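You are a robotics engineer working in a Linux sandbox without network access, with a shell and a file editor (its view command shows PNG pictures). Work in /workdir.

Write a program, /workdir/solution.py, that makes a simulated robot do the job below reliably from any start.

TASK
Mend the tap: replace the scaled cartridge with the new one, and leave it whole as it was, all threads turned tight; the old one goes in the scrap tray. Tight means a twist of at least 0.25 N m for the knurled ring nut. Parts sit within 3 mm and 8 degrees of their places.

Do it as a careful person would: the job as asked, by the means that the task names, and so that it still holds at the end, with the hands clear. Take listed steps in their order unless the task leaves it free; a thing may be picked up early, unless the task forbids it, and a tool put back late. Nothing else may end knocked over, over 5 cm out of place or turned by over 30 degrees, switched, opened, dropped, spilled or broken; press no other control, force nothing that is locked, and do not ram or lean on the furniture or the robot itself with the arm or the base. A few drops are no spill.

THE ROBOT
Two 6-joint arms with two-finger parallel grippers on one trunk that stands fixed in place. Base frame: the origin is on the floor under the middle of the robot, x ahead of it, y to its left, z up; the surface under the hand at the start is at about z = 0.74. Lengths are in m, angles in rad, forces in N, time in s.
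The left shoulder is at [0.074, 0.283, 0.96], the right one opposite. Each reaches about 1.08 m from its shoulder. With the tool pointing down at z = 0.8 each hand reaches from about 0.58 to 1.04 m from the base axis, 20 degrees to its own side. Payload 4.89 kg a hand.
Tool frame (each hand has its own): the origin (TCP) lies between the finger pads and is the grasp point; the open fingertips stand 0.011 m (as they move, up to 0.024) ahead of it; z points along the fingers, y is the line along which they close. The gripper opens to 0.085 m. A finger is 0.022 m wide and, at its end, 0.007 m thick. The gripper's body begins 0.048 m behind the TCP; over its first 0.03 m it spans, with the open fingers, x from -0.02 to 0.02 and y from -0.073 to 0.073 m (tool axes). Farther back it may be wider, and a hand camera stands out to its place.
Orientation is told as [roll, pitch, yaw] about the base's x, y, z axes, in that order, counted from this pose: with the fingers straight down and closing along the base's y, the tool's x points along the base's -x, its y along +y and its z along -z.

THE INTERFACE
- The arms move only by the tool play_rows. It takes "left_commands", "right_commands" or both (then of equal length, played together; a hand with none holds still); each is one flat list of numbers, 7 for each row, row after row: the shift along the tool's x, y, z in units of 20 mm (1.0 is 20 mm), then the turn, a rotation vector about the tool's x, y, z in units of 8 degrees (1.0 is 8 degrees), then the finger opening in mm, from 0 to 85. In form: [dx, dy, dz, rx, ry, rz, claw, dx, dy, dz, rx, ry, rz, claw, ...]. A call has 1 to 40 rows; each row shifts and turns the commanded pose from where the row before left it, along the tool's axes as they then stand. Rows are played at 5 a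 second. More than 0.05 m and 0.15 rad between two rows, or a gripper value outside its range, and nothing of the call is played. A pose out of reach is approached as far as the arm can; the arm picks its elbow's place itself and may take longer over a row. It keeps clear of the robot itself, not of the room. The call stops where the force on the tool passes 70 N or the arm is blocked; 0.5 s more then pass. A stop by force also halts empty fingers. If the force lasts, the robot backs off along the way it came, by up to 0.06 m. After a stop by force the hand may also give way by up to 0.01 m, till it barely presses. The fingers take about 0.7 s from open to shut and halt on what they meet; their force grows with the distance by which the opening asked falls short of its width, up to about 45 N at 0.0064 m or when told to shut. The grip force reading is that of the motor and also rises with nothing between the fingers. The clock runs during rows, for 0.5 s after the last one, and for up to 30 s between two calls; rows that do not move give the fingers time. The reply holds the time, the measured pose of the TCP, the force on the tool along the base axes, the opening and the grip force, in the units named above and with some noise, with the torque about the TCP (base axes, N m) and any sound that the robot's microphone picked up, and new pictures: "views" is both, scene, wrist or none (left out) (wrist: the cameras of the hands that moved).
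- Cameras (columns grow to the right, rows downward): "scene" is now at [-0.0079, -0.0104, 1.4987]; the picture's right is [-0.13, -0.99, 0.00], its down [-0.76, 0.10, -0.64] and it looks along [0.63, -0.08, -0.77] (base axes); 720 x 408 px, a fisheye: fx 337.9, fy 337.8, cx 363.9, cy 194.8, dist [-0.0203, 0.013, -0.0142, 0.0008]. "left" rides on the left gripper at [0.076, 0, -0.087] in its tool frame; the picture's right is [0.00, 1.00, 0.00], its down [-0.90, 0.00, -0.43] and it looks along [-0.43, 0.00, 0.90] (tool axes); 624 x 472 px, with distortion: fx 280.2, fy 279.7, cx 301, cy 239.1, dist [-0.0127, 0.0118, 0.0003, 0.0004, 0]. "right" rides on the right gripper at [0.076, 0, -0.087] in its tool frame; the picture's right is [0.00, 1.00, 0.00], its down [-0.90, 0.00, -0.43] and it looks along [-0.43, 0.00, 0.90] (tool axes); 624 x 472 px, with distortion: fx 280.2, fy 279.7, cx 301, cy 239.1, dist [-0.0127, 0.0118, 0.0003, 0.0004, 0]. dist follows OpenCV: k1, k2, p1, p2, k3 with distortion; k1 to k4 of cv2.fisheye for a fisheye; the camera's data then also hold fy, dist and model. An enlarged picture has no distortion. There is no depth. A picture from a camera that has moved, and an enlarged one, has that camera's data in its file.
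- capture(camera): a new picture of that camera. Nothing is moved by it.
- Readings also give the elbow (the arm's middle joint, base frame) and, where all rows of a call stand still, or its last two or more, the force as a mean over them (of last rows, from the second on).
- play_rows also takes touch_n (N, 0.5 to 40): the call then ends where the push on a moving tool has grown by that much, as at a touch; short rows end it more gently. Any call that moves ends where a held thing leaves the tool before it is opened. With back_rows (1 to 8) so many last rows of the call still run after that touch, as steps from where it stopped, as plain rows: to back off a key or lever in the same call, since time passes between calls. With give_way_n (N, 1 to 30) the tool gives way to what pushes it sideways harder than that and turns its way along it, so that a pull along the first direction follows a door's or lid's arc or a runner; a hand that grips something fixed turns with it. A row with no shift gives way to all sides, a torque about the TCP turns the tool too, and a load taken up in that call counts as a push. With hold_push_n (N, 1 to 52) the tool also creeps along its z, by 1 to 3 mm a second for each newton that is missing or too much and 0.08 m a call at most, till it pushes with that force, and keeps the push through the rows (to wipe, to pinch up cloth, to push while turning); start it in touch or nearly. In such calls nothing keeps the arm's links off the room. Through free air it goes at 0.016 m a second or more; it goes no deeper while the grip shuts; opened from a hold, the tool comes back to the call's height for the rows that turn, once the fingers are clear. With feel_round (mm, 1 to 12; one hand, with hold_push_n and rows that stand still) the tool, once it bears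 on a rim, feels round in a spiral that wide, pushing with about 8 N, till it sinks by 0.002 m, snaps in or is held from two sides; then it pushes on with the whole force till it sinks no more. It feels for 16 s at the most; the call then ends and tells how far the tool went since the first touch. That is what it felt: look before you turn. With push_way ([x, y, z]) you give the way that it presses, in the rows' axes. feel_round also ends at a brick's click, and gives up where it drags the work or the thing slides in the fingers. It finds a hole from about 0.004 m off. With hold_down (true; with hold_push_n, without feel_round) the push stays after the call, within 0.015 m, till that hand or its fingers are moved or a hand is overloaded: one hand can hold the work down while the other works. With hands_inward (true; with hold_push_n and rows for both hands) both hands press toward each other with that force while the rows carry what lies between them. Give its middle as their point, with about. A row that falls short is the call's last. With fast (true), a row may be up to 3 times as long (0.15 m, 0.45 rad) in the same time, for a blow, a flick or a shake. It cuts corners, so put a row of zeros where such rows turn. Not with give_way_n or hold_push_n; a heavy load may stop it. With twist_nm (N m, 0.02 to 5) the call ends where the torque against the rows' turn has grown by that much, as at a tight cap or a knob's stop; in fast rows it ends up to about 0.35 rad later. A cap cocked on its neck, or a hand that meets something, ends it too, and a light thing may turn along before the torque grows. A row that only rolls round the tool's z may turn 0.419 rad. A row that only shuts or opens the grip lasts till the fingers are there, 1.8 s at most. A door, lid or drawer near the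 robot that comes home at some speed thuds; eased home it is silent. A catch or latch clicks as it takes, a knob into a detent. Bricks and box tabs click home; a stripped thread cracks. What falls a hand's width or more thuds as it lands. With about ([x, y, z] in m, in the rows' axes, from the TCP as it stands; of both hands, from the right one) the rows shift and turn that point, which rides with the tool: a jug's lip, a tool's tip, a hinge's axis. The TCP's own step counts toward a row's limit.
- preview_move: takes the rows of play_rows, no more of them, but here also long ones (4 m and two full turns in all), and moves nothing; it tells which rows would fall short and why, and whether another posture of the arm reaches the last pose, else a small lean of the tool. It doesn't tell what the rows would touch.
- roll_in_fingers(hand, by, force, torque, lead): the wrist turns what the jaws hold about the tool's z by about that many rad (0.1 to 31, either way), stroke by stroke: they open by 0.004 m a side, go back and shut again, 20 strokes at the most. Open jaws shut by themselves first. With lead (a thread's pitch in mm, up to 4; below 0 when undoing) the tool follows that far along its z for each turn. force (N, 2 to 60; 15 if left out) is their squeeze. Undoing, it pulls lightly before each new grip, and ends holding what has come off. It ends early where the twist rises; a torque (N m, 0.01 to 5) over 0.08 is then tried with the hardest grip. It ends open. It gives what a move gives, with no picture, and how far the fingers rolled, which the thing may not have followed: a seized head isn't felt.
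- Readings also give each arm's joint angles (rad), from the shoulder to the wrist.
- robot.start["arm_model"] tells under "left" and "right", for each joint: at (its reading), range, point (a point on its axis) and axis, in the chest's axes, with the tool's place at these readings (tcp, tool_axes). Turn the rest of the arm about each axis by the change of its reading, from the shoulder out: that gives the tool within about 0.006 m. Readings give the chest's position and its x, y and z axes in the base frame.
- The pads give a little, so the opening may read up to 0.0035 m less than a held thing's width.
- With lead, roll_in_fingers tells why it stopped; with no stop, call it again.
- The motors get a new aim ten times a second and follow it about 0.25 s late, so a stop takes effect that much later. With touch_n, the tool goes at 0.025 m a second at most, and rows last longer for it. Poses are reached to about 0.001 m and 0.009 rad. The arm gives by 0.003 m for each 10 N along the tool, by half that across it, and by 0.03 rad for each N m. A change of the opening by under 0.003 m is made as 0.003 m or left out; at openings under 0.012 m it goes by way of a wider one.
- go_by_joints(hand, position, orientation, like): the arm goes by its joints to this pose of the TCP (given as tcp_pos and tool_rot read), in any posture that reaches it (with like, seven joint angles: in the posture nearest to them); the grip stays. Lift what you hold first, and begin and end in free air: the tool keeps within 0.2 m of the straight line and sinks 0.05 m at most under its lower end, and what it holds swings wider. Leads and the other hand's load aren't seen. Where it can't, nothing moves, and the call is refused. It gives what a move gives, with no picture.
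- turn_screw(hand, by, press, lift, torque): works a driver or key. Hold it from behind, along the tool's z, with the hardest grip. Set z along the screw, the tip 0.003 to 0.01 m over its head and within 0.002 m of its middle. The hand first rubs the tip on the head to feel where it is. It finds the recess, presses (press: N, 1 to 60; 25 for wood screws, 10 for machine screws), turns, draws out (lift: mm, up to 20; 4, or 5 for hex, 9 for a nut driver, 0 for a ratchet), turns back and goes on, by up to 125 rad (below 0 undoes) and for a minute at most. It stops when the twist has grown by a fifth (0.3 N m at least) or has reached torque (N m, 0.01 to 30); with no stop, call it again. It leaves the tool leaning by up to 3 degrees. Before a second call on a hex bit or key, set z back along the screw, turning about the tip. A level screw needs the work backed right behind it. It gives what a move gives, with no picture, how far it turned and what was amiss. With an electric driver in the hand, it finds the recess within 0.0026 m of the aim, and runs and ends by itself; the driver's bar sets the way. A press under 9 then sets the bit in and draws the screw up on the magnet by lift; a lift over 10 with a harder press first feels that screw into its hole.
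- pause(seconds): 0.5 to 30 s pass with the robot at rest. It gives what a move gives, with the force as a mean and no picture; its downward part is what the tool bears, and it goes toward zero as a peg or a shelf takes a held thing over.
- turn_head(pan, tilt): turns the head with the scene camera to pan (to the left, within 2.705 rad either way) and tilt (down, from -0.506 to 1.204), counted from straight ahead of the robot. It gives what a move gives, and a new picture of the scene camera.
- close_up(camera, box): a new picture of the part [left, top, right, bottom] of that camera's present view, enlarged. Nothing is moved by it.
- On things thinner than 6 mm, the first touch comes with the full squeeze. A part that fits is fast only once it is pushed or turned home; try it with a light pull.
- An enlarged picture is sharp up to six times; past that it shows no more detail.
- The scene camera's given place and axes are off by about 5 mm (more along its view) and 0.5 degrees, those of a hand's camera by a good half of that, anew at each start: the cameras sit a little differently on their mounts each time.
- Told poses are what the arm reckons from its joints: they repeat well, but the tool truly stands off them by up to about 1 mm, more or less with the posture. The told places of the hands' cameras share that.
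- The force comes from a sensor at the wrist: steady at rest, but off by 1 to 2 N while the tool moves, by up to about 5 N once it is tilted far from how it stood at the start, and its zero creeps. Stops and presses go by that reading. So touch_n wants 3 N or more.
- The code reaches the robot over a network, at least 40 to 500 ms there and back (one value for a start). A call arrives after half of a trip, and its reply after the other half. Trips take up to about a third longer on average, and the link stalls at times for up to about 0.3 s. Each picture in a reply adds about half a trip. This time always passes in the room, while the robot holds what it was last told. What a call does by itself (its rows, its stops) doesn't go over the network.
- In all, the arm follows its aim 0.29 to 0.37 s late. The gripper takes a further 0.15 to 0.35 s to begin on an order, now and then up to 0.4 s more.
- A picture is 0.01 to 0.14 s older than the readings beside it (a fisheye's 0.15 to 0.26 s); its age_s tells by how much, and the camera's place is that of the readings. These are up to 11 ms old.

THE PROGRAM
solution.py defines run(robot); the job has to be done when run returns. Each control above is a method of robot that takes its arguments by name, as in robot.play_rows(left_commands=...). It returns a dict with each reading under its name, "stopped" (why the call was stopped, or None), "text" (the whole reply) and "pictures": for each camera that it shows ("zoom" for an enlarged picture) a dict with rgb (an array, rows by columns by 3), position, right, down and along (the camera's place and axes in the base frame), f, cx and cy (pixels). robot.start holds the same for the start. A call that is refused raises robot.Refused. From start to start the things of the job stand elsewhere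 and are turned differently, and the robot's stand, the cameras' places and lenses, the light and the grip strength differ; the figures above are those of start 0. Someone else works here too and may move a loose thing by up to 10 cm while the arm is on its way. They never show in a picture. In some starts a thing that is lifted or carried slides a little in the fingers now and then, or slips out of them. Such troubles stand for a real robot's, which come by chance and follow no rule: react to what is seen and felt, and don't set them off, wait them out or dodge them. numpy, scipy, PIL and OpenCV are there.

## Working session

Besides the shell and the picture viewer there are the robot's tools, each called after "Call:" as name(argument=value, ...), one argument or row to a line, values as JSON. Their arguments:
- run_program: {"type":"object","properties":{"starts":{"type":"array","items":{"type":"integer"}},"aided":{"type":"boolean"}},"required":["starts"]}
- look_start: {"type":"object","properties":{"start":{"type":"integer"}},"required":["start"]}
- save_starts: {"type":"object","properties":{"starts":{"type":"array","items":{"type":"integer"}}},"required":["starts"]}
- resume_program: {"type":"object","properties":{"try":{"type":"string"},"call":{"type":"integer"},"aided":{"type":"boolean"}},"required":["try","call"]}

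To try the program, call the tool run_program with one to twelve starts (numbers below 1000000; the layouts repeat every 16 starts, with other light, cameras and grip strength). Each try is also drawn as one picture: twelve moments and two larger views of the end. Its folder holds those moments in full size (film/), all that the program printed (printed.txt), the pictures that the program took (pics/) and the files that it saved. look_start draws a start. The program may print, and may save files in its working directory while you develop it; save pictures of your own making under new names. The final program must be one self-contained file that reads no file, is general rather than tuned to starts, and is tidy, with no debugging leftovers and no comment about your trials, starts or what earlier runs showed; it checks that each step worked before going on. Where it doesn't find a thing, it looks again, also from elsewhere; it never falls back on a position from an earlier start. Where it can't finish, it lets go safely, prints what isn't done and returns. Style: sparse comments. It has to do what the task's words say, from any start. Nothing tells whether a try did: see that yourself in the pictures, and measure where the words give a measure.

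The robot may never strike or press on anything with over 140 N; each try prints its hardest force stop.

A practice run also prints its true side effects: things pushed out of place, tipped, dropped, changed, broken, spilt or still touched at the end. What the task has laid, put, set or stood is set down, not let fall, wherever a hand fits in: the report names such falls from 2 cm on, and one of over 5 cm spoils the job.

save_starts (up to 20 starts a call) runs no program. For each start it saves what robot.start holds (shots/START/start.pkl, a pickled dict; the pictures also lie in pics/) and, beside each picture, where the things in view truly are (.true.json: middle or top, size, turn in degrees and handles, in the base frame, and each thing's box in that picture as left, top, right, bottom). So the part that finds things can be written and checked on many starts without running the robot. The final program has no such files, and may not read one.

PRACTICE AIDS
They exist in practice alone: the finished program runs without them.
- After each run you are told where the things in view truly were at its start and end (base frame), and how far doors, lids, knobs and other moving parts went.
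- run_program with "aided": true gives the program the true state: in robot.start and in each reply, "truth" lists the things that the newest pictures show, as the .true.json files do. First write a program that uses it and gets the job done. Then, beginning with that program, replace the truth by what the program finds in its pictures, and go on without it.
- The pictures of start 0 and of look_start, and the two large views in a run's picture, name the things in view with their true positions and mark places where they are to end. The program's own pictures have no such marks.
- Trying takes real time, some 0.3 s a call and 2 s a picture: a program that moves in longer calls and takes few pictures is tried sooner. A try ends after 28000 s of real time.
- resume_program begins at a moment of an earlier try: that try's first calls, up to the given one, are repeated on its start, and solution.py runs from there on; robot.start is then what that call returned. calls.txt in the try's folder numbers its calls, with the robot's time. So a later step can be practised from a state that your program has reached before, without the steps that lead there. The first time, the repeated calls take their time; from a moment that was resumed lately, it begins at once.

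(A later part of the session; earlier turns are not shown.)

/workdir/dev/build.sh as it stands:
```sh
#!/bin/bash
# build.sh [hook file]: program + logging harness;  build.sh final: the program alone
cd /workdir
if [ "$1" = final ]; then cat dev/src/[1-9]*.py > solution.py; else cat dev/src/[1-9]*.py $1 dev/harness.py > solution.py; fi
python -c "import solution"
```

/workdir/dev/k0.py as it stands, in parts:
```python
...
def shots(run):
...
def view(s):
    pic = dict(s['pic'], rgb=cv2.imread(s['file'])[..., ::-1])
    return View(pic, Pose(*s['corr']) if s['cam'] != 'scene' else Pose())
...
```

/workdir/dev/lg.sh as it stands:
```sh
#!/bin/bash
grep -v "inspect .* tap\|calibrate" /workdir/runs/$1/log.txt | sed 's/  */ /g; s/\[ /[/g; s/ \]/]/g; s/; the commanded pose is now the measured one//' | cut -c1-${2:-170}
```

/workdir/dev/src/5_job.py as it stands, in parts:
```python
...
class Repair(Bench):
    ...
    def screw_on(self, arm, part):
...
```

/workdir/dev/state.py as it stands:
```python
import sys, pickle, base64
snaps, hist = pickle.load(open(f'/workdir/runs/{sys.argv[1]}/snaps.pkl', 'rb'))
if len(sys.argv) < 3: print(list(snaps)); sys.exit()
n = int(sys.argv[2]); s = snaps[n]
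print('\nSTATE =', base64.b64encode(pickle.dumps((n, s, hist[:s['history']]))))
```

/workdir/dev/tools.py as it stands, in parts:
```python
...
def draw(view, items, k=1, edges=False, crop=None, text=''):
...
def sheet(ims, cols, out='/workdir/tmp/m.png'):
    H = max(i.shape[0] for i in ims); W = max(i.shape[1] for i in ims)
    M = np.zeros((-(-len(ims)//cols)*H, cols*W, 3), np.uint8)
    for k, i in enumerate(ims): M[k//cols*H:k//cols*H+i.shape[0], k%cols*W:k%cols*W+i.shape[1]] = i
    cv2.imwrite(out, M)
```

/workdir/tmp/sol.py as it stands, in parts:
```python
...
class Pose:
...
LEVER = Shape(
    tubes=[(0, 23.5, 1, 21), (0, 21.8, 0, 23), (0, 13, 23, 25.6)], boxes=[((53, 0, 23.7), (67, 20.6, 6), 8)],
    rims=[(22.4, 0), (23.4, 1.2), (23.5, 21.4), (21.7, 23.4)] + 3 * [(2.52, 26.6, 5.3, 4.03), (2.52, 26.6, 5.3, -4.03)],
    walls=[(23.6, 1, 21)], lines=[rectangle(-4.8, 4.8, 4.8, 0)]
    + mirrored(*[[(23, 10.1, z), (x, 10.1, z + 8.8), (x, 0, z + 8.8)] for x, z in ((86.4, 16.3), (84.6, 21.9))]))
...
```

```bash
cd /workdir && awk '$1>=184 && $1<=233' runs/026_start35/rows.txt | cut -c1-165; awk '$1>=274 && $1<=289' runs/026_start35/rows.txt | cut -c1-165;  awk '$1>=438 && $1<=443 || $1>=464 && $1<=468' runs/026_start35/rows.txt | cut -c1-165; dev/lg.sh 026_start35 | grep measure_tap
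```

```text
184 411.9 offer/lower left n=1 claw=30 [0.6792,0.134,0.951] [0.002,-0.002,-0.37] [0.4,0.7,-0.3] [-0.09,0.06,0.0] 0.0348 29.1 None
185 413.3 offer/lower left n=1 claw=30 [0.6785,0.133,0.951] [0.002,-0.002,-0.37] [0.2,0.8,-0.3] [-0.11,0.05,-0.03] 0.0348 28.9 None
186 418.0 offer/lower left n=25 claw=30 [0.6782,0.1327,0.902] [0.002,-0.002,-0.37] [0.0,0.7,0.7] [-0.08,-0.04,0.01] 0.0348 29.2 stopped in row 19 (left hand):
187 419.9 push_home/press left n=4 claw=30 [0.6785,0.1329,0.8991] [0.004,-0.002,-0.37] [-2.9,1.4,11.7] [0.01,0.13,0.0] 0.0348 29.3 None
188 421.4 push_home/press left n=2 claw=30 [0.6786,0.133,0.8976] [0.004,-0.003,-0.37] [-4.7,2.2,17.6] [0.01,0.15,-0.01] 0.0348 29.0 None
189 422.7 push_home/press left n=1 claw=30 [0.6786,0.133,0.8965] [0.004,-0.003,-0.37] [-5.2,2.6,20.7] [-0.01,0.19,0.01] 0.0348 29.2 None
190 424.2 fit/push_home left n=2 claw=30 [0.6786,0.133,0.8964] [0.004,-0.005,-0.37] [2.4,0.1,-0.2] [0.06,-0.17,-0.07] 0.0348 29.4 None
191 425.4 fit/push_home left n=1 claw=30 [0.678,0.1331,0.8969] [-0.002,0.003,-0.416] [3.4,0.3,-11.1] [-0.13,-0.15,0.17] 0.0348 29.0 None
192 427.8 push_home/press left n=6 claw=30 [0.678,0.1331,0.8967] [0.0,0.002,-0.421] [-3.9,2.1,17.4] [-0.04,0.19,0.1] 0.0348 29.2 None
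193 429.0 push_home/press left n=1 claw=30 [0.6787,0.1331,0.8956] [0.002,-0.002,-0.424] [-5.2,2.7,19.2] [-0.07,0.14,-0.02] 0.0348 29.9 None
194 430.3 fit/push_home left n=1 claw=30 [0.6787,0.1331,0.8955] [0.002,-0.002,-0.424] [2.6,0.5,-0.9] [-0.19,-0.03,-0.02] 0.0348 28.8 None
195 431.6 fit/push_home left n=1 claw=30 [0.678,0.1331,0.8969] [0.002,0.0,-0.323] [-0.1,0.3,-14.6] [-0.08,-0.06,-0.08] 0.0348 29.3 None
196 434.1 push_home/press left n=7 claw=30 [0.679,0.1329,0.897] [0.001,-0.007,-0.321] [-4.7,1.8,17.3] [-0.05,0.17,0.0] 0.0348 28.9 None
197 435.4 push_home/press left n=1 claw=30 [0.679,0.1329,0.897] [0.001,-0.009,-0.321] [-6.0,3.2,20.7] [-0.07,0.13,-0.01] 0.0348 29.2 None
198 436.8 fit/push_home left n=2 claw=30 [0.679,0.1328,0.897] [0.003,-0.007,-0.321] [2.1,0.4,-1.2] [-0.09,-0.18,-0.05] 0.0348 29.0 None
199 438.3 fit/push_home left n=2 claw=30 [0.6781,0.1333,0.8977] [0.0,-0.004,-0.461] [3.5,1.5,-9.8] [-0.16,-0.04,0.36] 0.0348 29.1 None
200 440.7 push_home/press left n=6 claw=30 [0.6783,0.1333,0.8975] [0.0,-0.005,-0.47] [-3.8,2.6,17.0] [-0.1,0.18,0.12] 0.0348 28.9 None
201 441.9 push_home/press left n=1 claw=30 [0.6784,0.1333,0.8974] [0.0,-0.005,-0.47] [-3.3,2.8,21.5] [-0.05,-0.01,0.27] 0.0348 29.3 None
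202 443.4 fit/push_home left n=2 claw=30 [0.6784,0.1333,0.8974] [0.0,-0.002,-0.469] [2.6,0.4,-1.0] [-0.05,-0.17,0.25] 0.0348 28.7 None
203 445.1 fit/push_home left n=2 claw=30 [0.6781,0.1329,0.8984] [0.002,-0.002,-0.283] [-0.5,-0.3,-11.3] [-0.1,-0.06,-0.4] 0.0348 28.8 None
204 447.4 push_home/press left n=6 claw=30 [0.678,0.1328,0.8984] [0.002,-0.005,-0.277] [-7.3,2.8,17.8] [-0.02,0.19,-0.3] 0.0348 29.6 None
205 448.6 push_home/press left n=1 claw=30 [0.6781,0.1328,0.8983] [0.004,-0.007,-0.276] [-8.2,3.2,21.6] [-0.02,0.16,-0.22] 0.0348 29.3 None
206 450.1 fit/push_home left n=2 claw=30 [0.6782,0.1328,0.8982] [0.002,-0.005,-0.274] [-2.6,1.2,-2.8] [-0.06,-0.05,-0.17] 0.0348 29.3 None
207 451.6 fit/push_home left n=2 claw=30 [0.6786,0.1336,0.8997] [0.0,0.005,-0.513] [0.5,2.7,-7.3] [-0.01,0.03,0.48] 0.0348 28.9 None
208 453.9 push_home/press left n=6 claw=30 [0.6785,0.1337,0.8989] [0.004,-0.002,-0.525] [-6.1,2.7,17.8] [0.02,0.12,0.17] 0.0348 28.5 None
209 455.2 push_home/press left n=1 claw=30 [0.6786,0.1333,0.8982] [0.004,-0.002,-0.525] [-6.1,3.5,18.9] [0.01,0.14,0.16] 0.0348 28.5 None
210 456.4 push_home/press left n=1 claw=30 [0.6786,0.1332,0.898] [0.004,-0.002,-0.527] [-6.6,3.5,20.9] [0.03,0.17,0.13] 0.0348 28.3 None
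211 457.9 fit/push_home left n=2 claw=30 [0.6787,0.1331,0.898] [0.004,-0.002,-0.527] [2.9,0.7,-3.0] [0.05,-0.11,0.09] 0.0348 28.1 None
212 459.6 fit/push_home left n=3 claw=30 [0.6778,0.1324,0.8995] [0.003,0.002,-0.232] [-0.7,-0.1,-9.6] [-0.02,0.0,-0.52] 0.0348 29.5 None
213 461.8 push_home/press left n=6 claw=30 [0.6778,0.1325,0.8994] [0.002,-0.004,-0.224] [-7.3,2.7,16.6] [-0.02,0.23,-0.2] 0.0348 28.7 None
214 463.1 push_home/press left n=1 claw=30 [0.6787,0.1325,0.8983] [0.002,-0.007,-0.22] [-6.8,3.1,18.8] [-0.09,0.17,-0.13] 0.0348 27.9 None
215 464.4 push_home/press left n=1 claw=30 [0.6787,0.1325,0.8982] [0.004,-0.009,-0.22] [-6.9,2.7,22.3] [-0.03,0.13,-0.1] 0.0348 28.5 None
216 465.9 fit/push_home left n=2 claw=30 [0.6788,0.1325,0.8981] [0.003,-0.005,-0.22] [2.4,0.2,-3.5] [-0.18,-0.08,-0.06] 0.0348 27.6 None
217 467.6 fit/push_home left n=3 claw=30 [0.678,0.1334,0.8992] [0.002,0.005,-0.573] [0.2,3.2,-10.6] [-0.07,-0.07,0.34] 0.0348 28.2 None
218 469.8 push_home/press left n=6 claw=30 [0.6781,0.133,0.898] [0.003,-0.002,-0.579] [-6.5,2.1,18.4] [0.05,0.11,0.15] 0.0348 28.2 None
219 471.1 push_home/press left n=1 claw=30 [0.6782,0.1329,0.8979] [0.003,-0.002,-0.581] [-6.9,3.1,20.4] [0.03,0.18,0.11] 0.0348 28.3 None
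220 472.6 fit/push_home left n=2 claw=30 [0.6783,0.1328,0.8978] [0.003,0.0,-0.581] [-1.3,0.8,-1.1] [0.05,-0.1,0.1] 0.0348 27.6 None
221 474.3 fit/push_home left n=3 claw=30 [0.6777,0.1325,0.8987] [-0.002,0.005,-0.168] [-1.3,-2.4,-8.3] [0.02,0.04,-0.42] 0.0343 28.5 None
222 476.6 push_home/press left n=6 claw=30 [0.6778,0.1327,0.8985] [-0.007,-0.002,-0.159] [-5.5,0.0,16.2] [-0.11,0.14,-0.2] 0.0343 27.5 None
223 478.1 push_home/press left n=2 claw=30 [0.6781,0.1327,0.8982] [-0.007,-0.003,-0.157] [-6.2,0.6,21.7] [-0.11,0.17,-0.11] 0.0343 27.8 None
224 479.6 fit/push_home left n=2 claw=30 [0.6784,0.1328,0.8981] [-0.005,-0.002,-0.157] [-1.8,-1.8,-1.9] [-0.14,-0.05,-0.12] 0.0343 27.9 None
225 481.3 persist/fit left n=1 claw=50 [0.6785,0.1327,0.8981] [0.004,0.0,-0.157] [-0.4,0.4,-0.4] [-0.06,-0.05,-0.01] 0.0504 0.1 None
226 483.0 persist/fit left n=3 claw=50 [0.6782,0.1327,0.9431] [0.004,0.0,-0.157] [-0.1,0.5,0.1] [-0.08,-0.02,-0.02] 0.0504 0.0 None
227 485.0 fit/prove_seat left n=1 claw=0 [0.6781,0.1337,0.9408] [0.002,0.0,-0.157] [0.1,0.2,0.1] [-0.04,0.0,0.0] 0.0 41.1 None
228 486.3 fit/prove_seat left n=1 claw=0 [0.6781,0.1337,0.9408] [0.002,0.0,-0.157] [0.0,0.3,0.2] [-0.04,-0.01,0.0] 0.0 41.3 None
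229 488.2 fit/prove_seat left n=7 claw=0 [0.6779,0.1335,0.9335] [0.002,0.0,-0.157] [-0.1,0.7,1.1] [-0.11,-0.05,0.0] 0.0 41.1 stopped in row 5 (left hand): 
230 490.3 prove_seat/press left n=5 claw=0 [0.6785,0.1337,0.9333] [0.0,-0.002,-0.159] [-3.9,2.7,22.8] [-0.09,0.11,-0.04] 0.0 41.0 None
231 491.6 prove_seat/press left n=1 claw=0 [0.6788,0.1337,0.9331] [-0.002,-0.002,-0.161] [-4.9,2.9,26.1] [-0.08,0.13,-0.08] 0.0 40.6 None
232 493.0 fit/prove_seat left n=2 claw=0 [0.679,0.1341,0.943] [-0.003,0.002,-0.159] [0.0,0.5,-0.1] [-0.07,0.01,0.0] 0.0 40.8 None
233 495.3 fit/prove_seat left n=1 claw=70 [0.6791,0.1343,0.9431] [-0.003,0.002,-0.164] [-0.1,0.5,0.0] [-0.07,-0.01,-0.01] 0.0701 0.1 None
274 578.7 offer/lower left n=1 claw=30 [0.6766,0.1344,0.9516] [0.003,-0.028,-0.37] [-0.3,0.3,-0.5] [-0.05,-0.04,-0.02] 0.0348 26.9 None
275 580.0 offer/lower left n=1 claw=30 [0.6779,0.1343,0.9508] [0.003,-0.03,-0.372] [0.2,0.7,-0.7] [-0.11,0.03,-0.02] 0.0348 27.0 None
276 584.2 offer/lower left n=24 claw=30 [0.6774,0.1339,0.9093] [0.004,-0.03,-0.37] [-0.2,-0.6,-1.0] [-0.07,0.02,-0.02] 0.0348 27.0 stopped in row 17 (left hand):
277 601.0 fit/offer left n=2 claw=30 [0.6763,0.1324,0.8968] [0.028,-0.033,-0.347] [0.2,2.3,0.4] [-0.19,0.06,-0.06] 0.0348 26.9 stopped in row 2 (left hand): 
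278 602.9 push_home/press left n=4 claw=30 [0.6767,0.1321,0.8965] [0.032,-0.037,-0.348] [-3.0,5.3,17.0] [0.04,0.1,0.0] 0.0348 27.4 None
279 604.2 push_home/press left n=1 claw=30 [0.6765,0.1319,0.8952] [0.031,-0.042,-0.347] [-1.8,3.2,19.3] [0.02,0.02,-0.01] 0.0348 27.6 None
280 605.6 fit/push_home left n=1 claw=30 [0.6766,0.1319,0.895] [0.031,-0.039,-0.347] [2.4,1.4,-0.9] [0.05,-0.21,-0.06] 0.0348 27.3 None
281 607.3 persist/fit left n=1 claw=51 [0.6758,0.1321,0.8951] [0.028,-0.03,-0.347] [-0.5,0.6,-0.1] [-0.09,-0.07,-0.02] 0.0509 0.0 None
282 608.9 persist/fit left n=3 claw=51 [0.6736,0.1309,0.9432] [0.028,-0.031,-0.347] [-0.1,0.9,-0.1] [-0.12,-0.03,-0.02] 0.0509 0.1 None
283 611.0 fit/prove_seat left n=1 claw=0 [0.678,0.1328,0.9407] [-0.002,-0.002,-0.348] [-0.1,0.8,0.0] [-0.11,0.0,-0.01] 0.0 40.7 None
284 612.4 fit/prove_seat left n=1 claw=0 [0.678,0.1328,0.9407] [-0.002,-0.002,-0.348] [0.0,0.8,0.0] [-0.12,0.02,-0.01] 0.0 41.4 None
285 614.5 fit/prove_seat left n=7 claw=0 [0.6776,0.1329,0.93] [-0.002,-0.002,-0.348] [0.0,0.7,1.0] [-0.09,0.0,0.0] 0.0 41.0 stopped in row 7 (left hand): 
286 616.6 prove_seat/press left n=5 claw=0 [0.6793,0.1328,0.9284] [-0.002,-0.009,-0.347] [-1.4,1.1,18.9] [-0.07,0.05,-0.02] 0.0 40.9 None
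287 618.1 prove_seat/press left n=2 claw=0 [0.6794,0.1326,0.9279] [0.0,-0.009,-0.347] [-3.1,2.6,25.9] [-0.06,0.14,-0.02] 0.0 40.5 None
288 619.6 fit/prove_seat left n=2 claw=0 [0.6792,0.1341,0.9424] [-0.002,-0.002,-0.347] [-0.3,0.7,-0.3] [-0.1,-0.06,-0.02] 0.0 40.8 None
289 621.7 fit/prove_seat left n=1 claw=70 [0.6793,0.1339,0.9431] [-0.002,-0.002,-0.347] [-0.2,0.7,-0.6] [-0.09,-0.04,-0.02] 0.0708 0.0 None
438 948.0 fit/pick left n=1 claw=68 [0.7694,0.2696,0.8309] [0.0,0.0,-0.377] [0.1,1.0,-0.3] [-0.14,0.02,-0.03] 0.0672 0.1 None
439 949.3 fit/pick left n=1 claw=68 [0.7693,0.2705,0.8296] [0.0,0.0,-0.377] [0.3,0.6,-0.1] [-0.1,0.04,-0.03] 0.0672 0.0 None
440 953.1 fit/pick left n=14 claw=68 [0.7695,0.27,0.7626] [0.0,0.0,-0.377] [0.2,0.9,0.1] [-0.14,0.03,-0.02] 0.0672 0.0 None
441 955.7 fit/pick left n=1 claw=42 [0.7694,0.27,0.7628] [-0.002,0.0,-0.379] [-0.3,0.9,-0.1] [-0.12,-0.02,-0.02] 0.0475 29.4 None
442 958.3 fit/pick left n=6 claw=42 [0.7691,0.2701,0.8303] [0.0,-0.002,-0.379] [0.1,1.0,-0.4] [-0.16,0.0,-0.02] 0.0408 0.0 stopped in row 6 (left hand): 
443 959.5 persist/back_out left n=1 claw=42 [0.7691,0.2701,0.8302] [0.0,-0.002,-0.379] [0.4,1.0,-0.2] [-0.16,0.04,-0.03] 0.0432 0.1 None
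465 1016.7 fit/pick left n=4 claw=56 [0.7212,0.2473,0.8305] [0.002,-0.003,-0.591] [0.3,0.7,-0.2] [-0.11,0.02,-0.04] 0.0559 0.1 None
466 1020.3 fit/pick left n=14 claw=56 [0.7214,0.2479,0.7792] [0.002,-0.003,-0.591] [0.4,1.3,-0.4] [-0.17,0.05,-0.03] 0.0559 0.1 stopped in row 13 (left hand):
467 1021.5 persist/back_out left n=1 claw=56 [0.7214,0.2479,0.7794] [0.002,-0.003,-0.591] [0.1,0.9,-0.2] [-0.12,0.02,-0.04] 0.0559 0.0 None
468 1023.2 persist/back_out left n=1 claw=68 [0.7211,0.2472,0.7795] [0.0,-0.005,-0.59] [2.4,1.5,1.7] [-0.18,0.05,0.05] 0.0684 0.2 None
[12 28s] measure_tap left err [-0.4 0. 0.] yaw -0.8 tilt 0.0/0 at [678.2 133.6] -21.8 
[46 104s] measure_tap left err [-0.2 -0. 0.] yaw -0.7 tilt 0.0/0 at [678.4 133.5] -21.7 
[81 182s] measure_tap left err [-0.2 0.1 0.] yaw -0.7 tilt 0.0/0 at [678.4 133.6] -21.7 
[136 310s] measure_tap left err [-0.1 0.2 0.] yaw -0.5 tilt 0.0/0 at [678.6 133.6] -21.5 
[295 635s] measure_tap left err [1.7 -1.3 0.] yaw -0.0 tilt 0.0/0 at [679.5 131.7] -23.0 
[307 658s] measure_tap right err [1.1 -0.8 0.] yaw -0.4 tilt 0.0/0 at [679. 132.3] -23.4 
[378 825s] measure_tap right err [0.4 -0.4 0.] yaw -0.4 tilt 0.0/0 at [679.8 132.8] -26.4 
[421 910s] measure_tap right err [0.3 -0.6 0.] yaw -0.4 tilt 0.0/0 at [679.7 132.7] -26.4 
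[433 934s] measure_tap left err [0.1 -0.3 0.] yaw -0.4 tilt 0.0/0 at [679.5 133.] -26.4 
[558 1229s] measure_tap left err [-0.2 -0.1 0.] yaw -0.5 tilt 0.0/0 at [679.2 133.1] -26.5 
```

View /workdir/runs/026_start35/film.png

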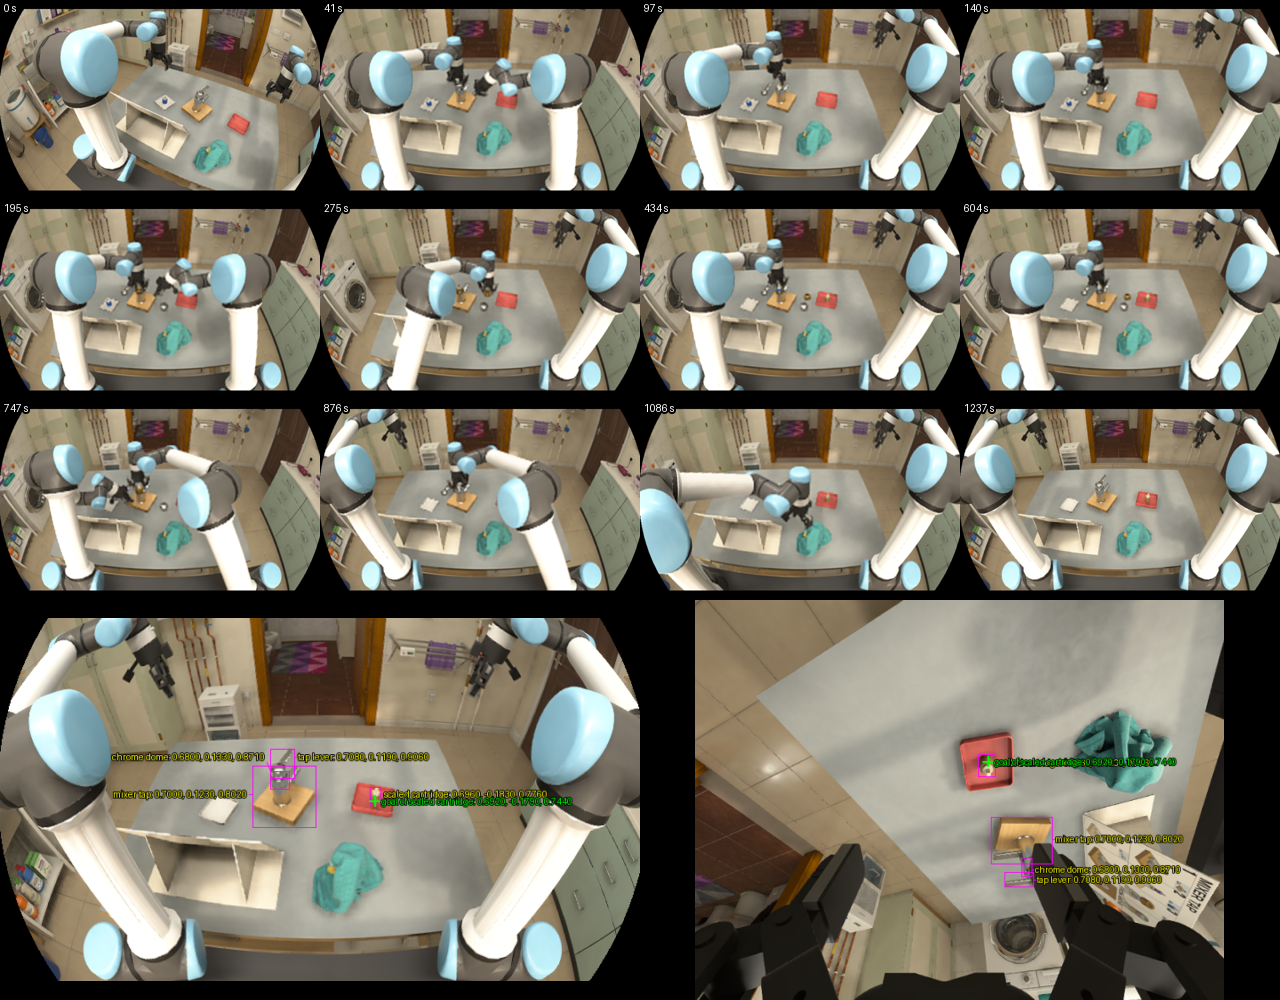

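```bash
cd /workdir && ls runs/026_start35/pics | sed -n '1,400p' | grep -E "^(45[5-9]|46[0-9]|52[0-9])" ; cat dev/tools.py | head -40; cat dev/k0.py; python dev/state.py 026_start47 258 > tmp/hook.py; cat >> tmp/hook.py <<'E'
def HOOK(job, spy):
    def go():
        arm = job.arms[0]
        job.screw_on(arm, job.nut)
    return go
E
dev/build.sh tmp/hook.py
```

```text
528_zoom.json
528_zoom.png
529_zoom.json
529_zoom.png
import json, pickle, glob, cv2, numpy as np
np.set_printoptions(precision=2, suppress=True, linewidth=200)
def load(f):
    f = f.replace('.png', '')
    j = json.load(open(f + '.json')); j = {k: np.array(v) if isinstance(v, list) else v for k, v in j.items()}
    j['rgb'] = cv2.imread(f + '.png')[..., ::-1]
    return undist(j)
def undist(j):
    if 'dist' not in j: return j
    j = dict(j); K = np.array([[j['f'], 0, j['cx']], [0, j['fy'], j['cy']], [0, 0, 1.]]); N = K.copy(); N[1, 1] = j['f']
    size = j['rgb'].shape[1::-1]
    m = (cv2.fisheye if j['model'] == 'fisheye' else cv2).initUndistortRectifyMap(K, np.array(j.pop('dist'), float), np.eye(3), N, size, cv2.CV_32FC1)
    j['rgb'] = cv2.remap(np.ascontiguousarray(j['rgb']), *m, cv2.INTER_CUBIC, borderMode=cv2.BORDER_REPLICATE)
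    return j
def draw(view, items, k=1, edges=False, crop=None, text=''):
    im = cv2.resize(view.rgb[..., ::-1], None, fx=k, fy=k, interpolation=cv2.INTER_CUBIC)
    if edges:
        for (u, v), s in zip(view.edges, view.strength):
            im[min(int((v+.5)*k), im.shape[0]-1), min(int((u+.5)*k), im.shape[1]-1)] = (255, int(255*(1-s)), 0)
    allp = []
    for shape, pose in items:
        P, T = shape.outline(pose, view.camera.p)
        if not len(P): continue
        q = view.match(P, T, 0.0002)[2]
        for (u, v), s in zip(view.project(P), q):
            if abs(u) < 5e3 and abs(v) < 5e3: cv2.circle(im, (int(((u+.5)*k-.5)*16), int(((v+.5)*k-.5)*16)), 20, (0, 255, 0) if s > .25 else (0, 0, 255), -1, cv2.LINE_AA, 4); allp.append((u*k, v*k))
    if crop:
        a = np.array(allp); c = (a.min(0)+a.max(0))/2; s = crop/(1.15*(a.max(0)-a.min(0)).max())
        im = cv2.warpAffine(im, np.array([[s, 0, crop/2-s*c[0]], [0, s, crop/2-s*c[1]]]), (crop, crop), flags=cv2.INTER_LINEAR)
    im = np.ascontiguousarray(im); cv2.putText(im, text, (3, 13), 0, .45, (255, 0, 255), 1)
    return im
def sheet(ims, cols, out='/workdir/tmp/m.png'):
    H = max(i.shape[0] for i in ims); W = max(i.shape[1] for i in ims)
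    M = np.zeros((-(-len(ims)//cols)*H, cols*W, 3), np.uint8)
    for k, i in enumerate(ims): M[k//cols*H:k//cols*H+i.shape[0], k%cols*W:k%cols*W+i.shape[1]] = i
    cv2.imwrite(out, M)
import sys, pickle, glob; sys.path[:0] = ['/workdir', '/workdir/dev']
from tools import *
import solution as S
from solution import *
def shots(run):
    L = pickle.load(open(f'runs/{run}/shots.pkl', 'rb'))
    files = sorted(glob.glob(f'runs/{run}/pics/*_zoom.png'), key=lambda f: int(f.split('/')[-1].split('_')[0]))
    js = [json.load(open(f[:-3] + 'json')) for f in files]; out = []; k = 0
    for s in L:
        for i in range(k, len(files)):
            if abs(js[i]['cx'] - s['pic']['cx']) < .1 and norm(np.subtract(js[i]['position'], s['pic']['position'])) < 2e-4:
                s['file'] = files[i]; s['run'] = run; k = i + 1; out.append(s); break
    return out
def view(s):
    pic = dict(s['pic'], rgb=cv2.imread(s['file'])[..., ::-1])
    return View(pic, Pose(*s['corr']) if s['cam'] != 'scene' else Pose())
def history(run):
    snaps, hist = pickle.load(open(f'runs/{run}/snaps.pkl', 'rb'))
    return snaps, [[View(dict(rgb=cv2.imdecode(im, 1), f=f, cx=m[0], cy=m[1], position=p, right=R[:, 0], down=R[:, 1], along=R[:, 2])) for im, f, m, p, R in h] for h in hist]
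```

Call:
resume_program(
  try="026_start47",
  call=258,
  aided=true,
)

```text
start 47: the program ran to its end; ended at 640 s after 90 calls; force stops 0; side effects: tap nut is still touched; picture: runs/027_start47/film.png
truly, at the start (base frame, m): mixer tap middle [0.848, 0.041, 0.802], turned 104.0 degrees; new cartridge middle [0.8, 0.237, 0.776], turned 100.0 degrees; chrome dome middle [0.826, 0.035, 0.871], turned 104.0 degrees; tap lever middle [0.856, 0.043, 0.906], turned 104.0 degrees; tap scrap top [0.93, -0.165, 0.744], turned 124.0 degrees; leaflet middle [0.528, 0.211, 0.873], turned 79.0 degrees; small teal t-shirt middle [0.547, -0.171, 0.777], its own corners (two of the hem, then the upper outer ends) [[0.477, -0.172, 0.742], [0.532, -0.173, 0.741], [0.574, -0.265, 0.741], [0.487, -0.09, 0.745]], the middle of its top edge [0.638, -0.178, 0.741], 20% lying open; white spares dish middle [0.799, 0.237, 0.746], turned 100.0 degrees
truly, at the end (base frame, m): mixer tap middle [0.842, 0.02, 0.803], turned 49.0 degrees; new cartridge middle [0.826, 0.035, 0.872], turned 49.0 degrees; knurled ring nut middle [0.824, 0.035, 0.867], turned 123.0 degrees; chrome dome middle [0.815, 0.376, 0.759], turned 104.0 degrees; tap lever middle [0.708, -0.026, 0.756], turned 44.0 degrees; tap scrap top [0.93, -0.165, 0.744], turned 124.0 degrees; scrap tray middle [0.93, -0.165, 0.754], turned 124.0 degrees; white spares dish middle [0.799, 0.237, 0.746], turned 100.0 degrees; small teal t-shirt middle [0.547, -0.171, 0.777], its own corners (two of the hem, then the upper outer ends) [[0.477, -0.172, 0.742], [0.532, -0.173, 0.741], [0.574, -0.265, 0.741], [0.487, -0.09, 0.745]], the middle of its top edge [0.638, -0.178, 0.741], 20%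 lying open; leaflet middle [0.528, 0.211, 0.873], turned 79.0 degrees
```

```bash
cd /workdir && cut -d' ' -f1,3,6- runs/027_start47/rows.txt | sed -n '3,8p;22,56p' | cut -c1-170; python - <<'E'
import sys; sys.path.insert(0,'dev')
from k0 import *
L=[s for s in shots('026_start35') if s['n'] in range(455,465) or s['n'] in range(525,530)]
ims=[draw(view(s),[(LEVER,Pose(*s['fits'][-1][1:]))],text=str(s['n'])) for s in L]
sheet([cv2.resize(i,None,fx=420/max(i.shape),fy=420/max(i.shape)) for i in ims],4)
for s in L: print(s['n'], s['truth'].get('tap lever'), s['truth'].get('mixer tap')['centre'], s['truth'].get('mixer tap')['yaw'])
E
```

```text
261 screw_on/hold_down claw=0 [0.8243,-0.0348,0.7958] [0.005,-0.606,1.553] [0.3,-0.2,-0.9] [0.06,-0.04,0.02] 0.0 37.4 other [-0.8, -0.1, -0.1] stopped in row 13 (right ha
262 screw_on/hold_down claw=0 [0.8242,-0.035,0.7957] [0.002,-0.611,1.555] [-4.6,-0.6,13.9] [0.08,0.07,-0.01] 0.0 35.9 other [0.9, -0.3, -0.9] None
263 screw_on/press claw=43 [0.8244,0.0339,0.8856] [-0.002,-0.002,2.301] [1.0,0.3,3.2] [-0.07,-0.05,0.03] 0.0483 22.4 other [-4.0, -0.8, 13.5] None
264 screw_on claw=43 [0.8245,0.0337,0.8841] [0.0,0.0,-2.934] [1.8,-2.2,4.5] [-0.04,-0.04,0.05] 0.0483 23.3 other [-3.9, -0.5, 13.6] None
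265 screw_on claw=43 [0.8245,0.0337,0.8841] [-0.002,0.0,-2.934] [3.4,-2.7,-0.9] [-0.02,-0.04,0.03] 0.0483 22.6 other [-4.3, -0.5, 14.2] None
266 screw_on claw=62 [0.8244,0.0338,0.8843] [-0.002,0.0,-2.934] [-0.9,0.2,-0.3] [-0.06,-0.14,0.0] 0.0627 0.0 other [-4.0, -0.5, 13.7] None
280 screw_on claw=0 [0.8243,0.0345,0.8788] [-0.003,-0.002,2.299] [-0.3,0.7,0.0] [0.37,-0.52,0.01] 0.0483 45.7 other [-3.5, 0.1, 13.8] None
281 screw_on/press claw=0 [0.8242,0.0345,0.8788] [-0.003,0.0,2.299] [4.5,2.2,-0.1] [-0.62,-0.05,0.05] 0.0483 45.4 other [-1.7, 1.0, 12.1] None
282 screw_on/press claw=0 [0.8242,0.0345,0.8787] [-0.003,0.0,2.299] [0.9,2.0,7.0] [0.11,-0.04,0.02] 0.0483 45.4 other [-2.1, 0.4, 12.7] None
283 screw_on claw=0 [0.8253,0.0331,0.8775] [0.002,-0.004,-0.958] [0.5,0.1,1.2] [0.13,0.28,-0.41] 0.0483 45.6 other [0.0, -0.3, -0.1] stopped in row 35 (left hand):
284 screw_on claw=0 [0.8253,0.0331,0.8775] [0.002,-0.004,-0.946] [0.9,0.7,0.0] [-0.17,0.23,-0.26] 0.0483 45.2 other [0.5, 0.3, -1.4] None
285 screw_on/tighten claw=62 [0.8253,0.0331,0.8775] [0.002,-0.003,-0.935] [-0.4,0.2,-0.2] [-0.05,-0.09,0.0] 0.0624 0.1 other [0.4, 0.0, -1.6] None
286 screw_on/tighten claw=62 [0.8253,0.0332,0.8775] [0.002,-0.005,-0.415] [-1.2,1.0,-0.2] [-0.13,-0.16,-0.02] 0.0627 0.1 other [0.4, 0.0, -1.4] None
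287 screw_on/tighten claw=0 [0.8254,0.0334,0.8775] [0.003,-0.005,-0.415] [0.3,1.0,1.9] [0.6,-0.18,0.2] 0.0483 45.1 other [0.6, 0.2, -1.4] None
288 screw_on/tighten claw=0 [0.8253,0.0335,0.8775] [0.004,-0.003,-0.431] [0.0,0.0,-0.1] [0.96,-0.69,0.33] 0.0483 45.8 other [0.3, 0.2, -1.6] None
289 screw_on/tighten claw=0 [0.8253,0.0334,0.8774] [0.002,-0.005,-0.459] [0.1,-0.4,-0.3] [1.09,-0.84,0.33] 0.0483 45.6 other [0.4, 0.3, -1.6] None
290 screw_on/tighten claw=0 [0.8253,0.0331,0.8772] [0.002,-0.004,-0.483] [3.9,0.5,0.3] [0.46,-0.15,0.11] 0.0483 46.0 other [0.5, 0.0, -1.5] None
291 screw_on/tighten claw=0 [0.8253,0.0329,0.877] [0.0,-0.003,-0.506] [-5.5,-2.3,0.4] [-0.3,-0.39,-0.01] 0.0483 46.4 other [0.5, -0.2, -1.7] None
292 screw_on/tighten claw=0 [0.8252,0.0329,0.877] [0.002,0.0,-0.536] [-1.4,3.8,0.1] [-0.45,0.42,0.5] 0.0483 45.5 other [0.3, -0.1, -1.7] None
293 screw_on/tighten claw=0 [0.8251,0.0327,0.8768] [0.002,0.0,-0.557] [1.1,1.5,0.3] [-0.56,0.49,0.43] 0.0483 46.5 other [0.3, 0.0, -1.6] None
294 screw_on/tighten claw=0 [0.8247,0.0332,0.8766] [0.002,-0.002,-0.586] [-1.5,1.4,1.7] [-0.82,0.67,0.45] 0.0483 45.8 other [0.4, 0.1, -1.9] None
295 screw_on/tighten claw=0 [0.8251,0.0334,0.8765] [0.002,0.002,-0.609] [-1.2,-0.6,0.2] [0.76,-0.81,0.09] 0.0483 46.0 other [0.5, 0.2, -1.8] None
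296 screw_on/tighten claw=0 [0.825,0.0331,0.8762] [0.002,-0.002,-0.64] [-2.0,1.4,0.2] [-0.87,0.61,0.39] 0.0483 45.6 other [0.3, 0.0, -1.5] None
297 screw_on/tighten claw=0 [0.8253,0.033,0.8762] [0.0,0.002,-0.665] [-2.0,-0.7,0.1] [0.94,-1.11,0.34] 0.0483 46.1 other [0.2, 0.2, -1.6] None
298 screw_on/tighten claw=0 [0.8252,0.0328,0.8762] [-0.002,-0.002,-0.702] [-2.8,-3.6,-0.5] [0.6,-0.82,-0.12] 0.0483 45.5 other [-0.5, -0.7, 0.4] None
299 screw_on/tighten claw=0 [0.8248,0.0338,0.8765] [0.0,0.002,-0.723] [-4.4,0.7,0.2] [-0.71,0.21,0.36] 0.0483 45.8 other [0.1, -0.1, -1.6] None
300 screw_on/tighten claw=0 [0.8251,0.0339,0.8766] [0.0,0.0,-0.747] [-5.6,-3.4,0.4] [0.28,-0.2,0.07] 0.0483 45.5 other [-0.1, 0.0, -1.2] None
301 screw_on/tighten claw=0 [0.8252,0.0337,0.8766] [0.0,0.0,-0.771] [-3.3,-1.9,-0.3] [0.62,-0.74,0.13] 0.0483 45.8 other [-0.6, -0.2, -0.2] None
302 screw_on/tighten claw=0 [0.8253,0.0334,0.8767] [0.0,0.0,-0.798] [-4.8,-2.8,0.3] [0.36,-0.39,-0.04] 0.0483 45.0 other [0.1, -0.1, -1.0] None
303 screw_on/tighten claw=0 [0.8248,0.0338,0.8767] [0.0,0.0,-0.828] [-2.2,-1.2,-0.1] [0.68,-1.1,0.11] 0.0483 45.4 other [-0.3, 0.0, -0.8] None
304 screw_on/tighten claw=0 [0.8253,0.0342,0.8767] [0.0,0.002,-0.846] [-5.6,-1.2,0.0] [0.22,-0.46,0.1] 0.0483 45.3 other [0.2, -0.1, -1.3] None
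305 screw_on/tighten claw=0 [0.8254,0.0334,0.8766] [-0.002,-0.002,-0.874] [-5.8,0.0,0.3] [0.12,-0.4,0.02] 0.0483 46.0 other [0.2, 0.2, -1.4] None
306 screw_on/tighten claw=0 [0.8252,0.0331,0.8766] [0.0,-0.002,-0.902] [-2.8,2.1,0.0] [-0.62,0.85,0.56] 0.0483 45.7 other [0.3, 0.2, -1.5] None
307 screw_on/tighten claw=0 [0.8249,0.0334,0.8766] [0.0,-0.002,-0.925] [-6.2,-1.6,0.1] [0.36,-0.55,-0.01] 0.0483 45.7 other [0.2, 0.0, -1.3] None
308 screw_on claw=62 [0.8251,0.0337,0.8756] [0.0,0.0,-0.939] [-0.9,0.9,-0.1] [-0.15,-0.15,-0.02] 0.0627 0.1 other [-0.1, 0.0, -0.9] None
309 screw_on claw=62 [0.8253,0.033,0.8772] [-0.004,0.003,2.206] [-0.8,0.5,0.2] [-0.09,-0.13,0.0] 0.0627 0.0 other [0.3, 0.2, -1.2] None
310 screw_on claw=0 [0.8255,0.0332,0.877] [-0.002,0.005,2.208] [-3.3,0.6,3.0] [-0.13,0.63,-0.26] 0.0483 44.6 other [0.2, -0.1, -1.3] None
311 screw_on claw=0 [0.8255,0.0331,0.877] [-0.002,0.004,2.177] [-0.6,1.0,0.0] [-0.12,-0.16,-0.85] 0.0483 45.3 other [0.3, -0.1, -0.9] stopped in row 2 (left hand): 
312 screw_on claw=0 [0.8255,0.0331,0.877] [-0.002,0.005,2.185] [0.7,0.6,0.1] [-0.29,-0.62,-0.42] 0.0483 44.7 other [0.2, 0.0, -1.2] None
313 screw_on/tighten claw=62 [0.8255,0.0332,0.877] [-0.001,0.005,2.204] [-1.1,0.6,-0.3] [-0.1,-0.19,0.02] 0.0624 0.0 other [0.1, 0.0, -1.1] None
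314 screw_on/tighten claw=62 [0.8256,0.0333,0.877] [-0.003,-0.002,-0.415] [-1.1,0.4,0.0] [-0.06,-0.15,0.0] 0.0627 0.0 other [0.5, -0.2, -1.2] None
455 {'name': 'tap lever', 'centre': [0.748, 0.23, 0.756], 'size': [0.048, 0.111, 0.032], 'yaw': 56.0, 'tilt': 0, 'foot_top_z': [0.74, 0.772], 'n': 455} [0.7, 0.123, 0.802] 64.0
457 {'name': 'tap lever', 'centre': [0.748, 0.23, 0.756], 'size': [0.048, 0.111, 0.032], 'yaw': 56.0, 'tilt': 0, 'foot_top_z': [0.74, 0.772], 'n': 457} [0.7, 0.123, 0.802] 64.0
459 {'name': 'tap lever', 'centre': [0.748, 0.23, 0.756], 'size': [0.048, 0.111, 0.032], 'yaw': 56.0, 'tilt': 0, 'foot_top_z': [0.74, 0.772], 'n': 459} [0.7, 0.123, 0.802] 64.0
461 {'name': 'tap lever', 'centre': [0.748, 0.23, 0.756], 'size': [0.048, 0.111, 0.032], 'yaw': 56.0, 'tilt': 0, 'foot_top_z': [0.74, 0.772], 'n': 461} [0.7, 0.123, 0.802] 64.0
464 {'name': 'tap lever', 'centre': [0.748, 0.23, 0.756], 'size': [0.048, 0.111, 0.032], 'yaw': 56.0, 'tilt': 0, 'foot_top_z': [0.74, 0.772], 'n': 464} [0.7, 0.123, 0.802] 64.0
527 {'name': 'tap lever', 'centre': [0.748, 0.23, 0.756], 'size': [0.048, 0.111, 0.032], 'yaw': 56.0, 'tilt': 0, 'foot_top_z': [0.74, 0.772], 'n': 527} [0.7, 0.123, 0.802] 64.0
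529 {'name': 'tap lever', 'centre': [0.748, 0.23, 0.756], 'size': [0.048, 0.111, 0.032], 'yaw': 56.0, 'tilt': 0, 'foot_top_z': [0.74, 0.772], 'n': 529} [0.7, 0.123, 0.802] 64.0
```

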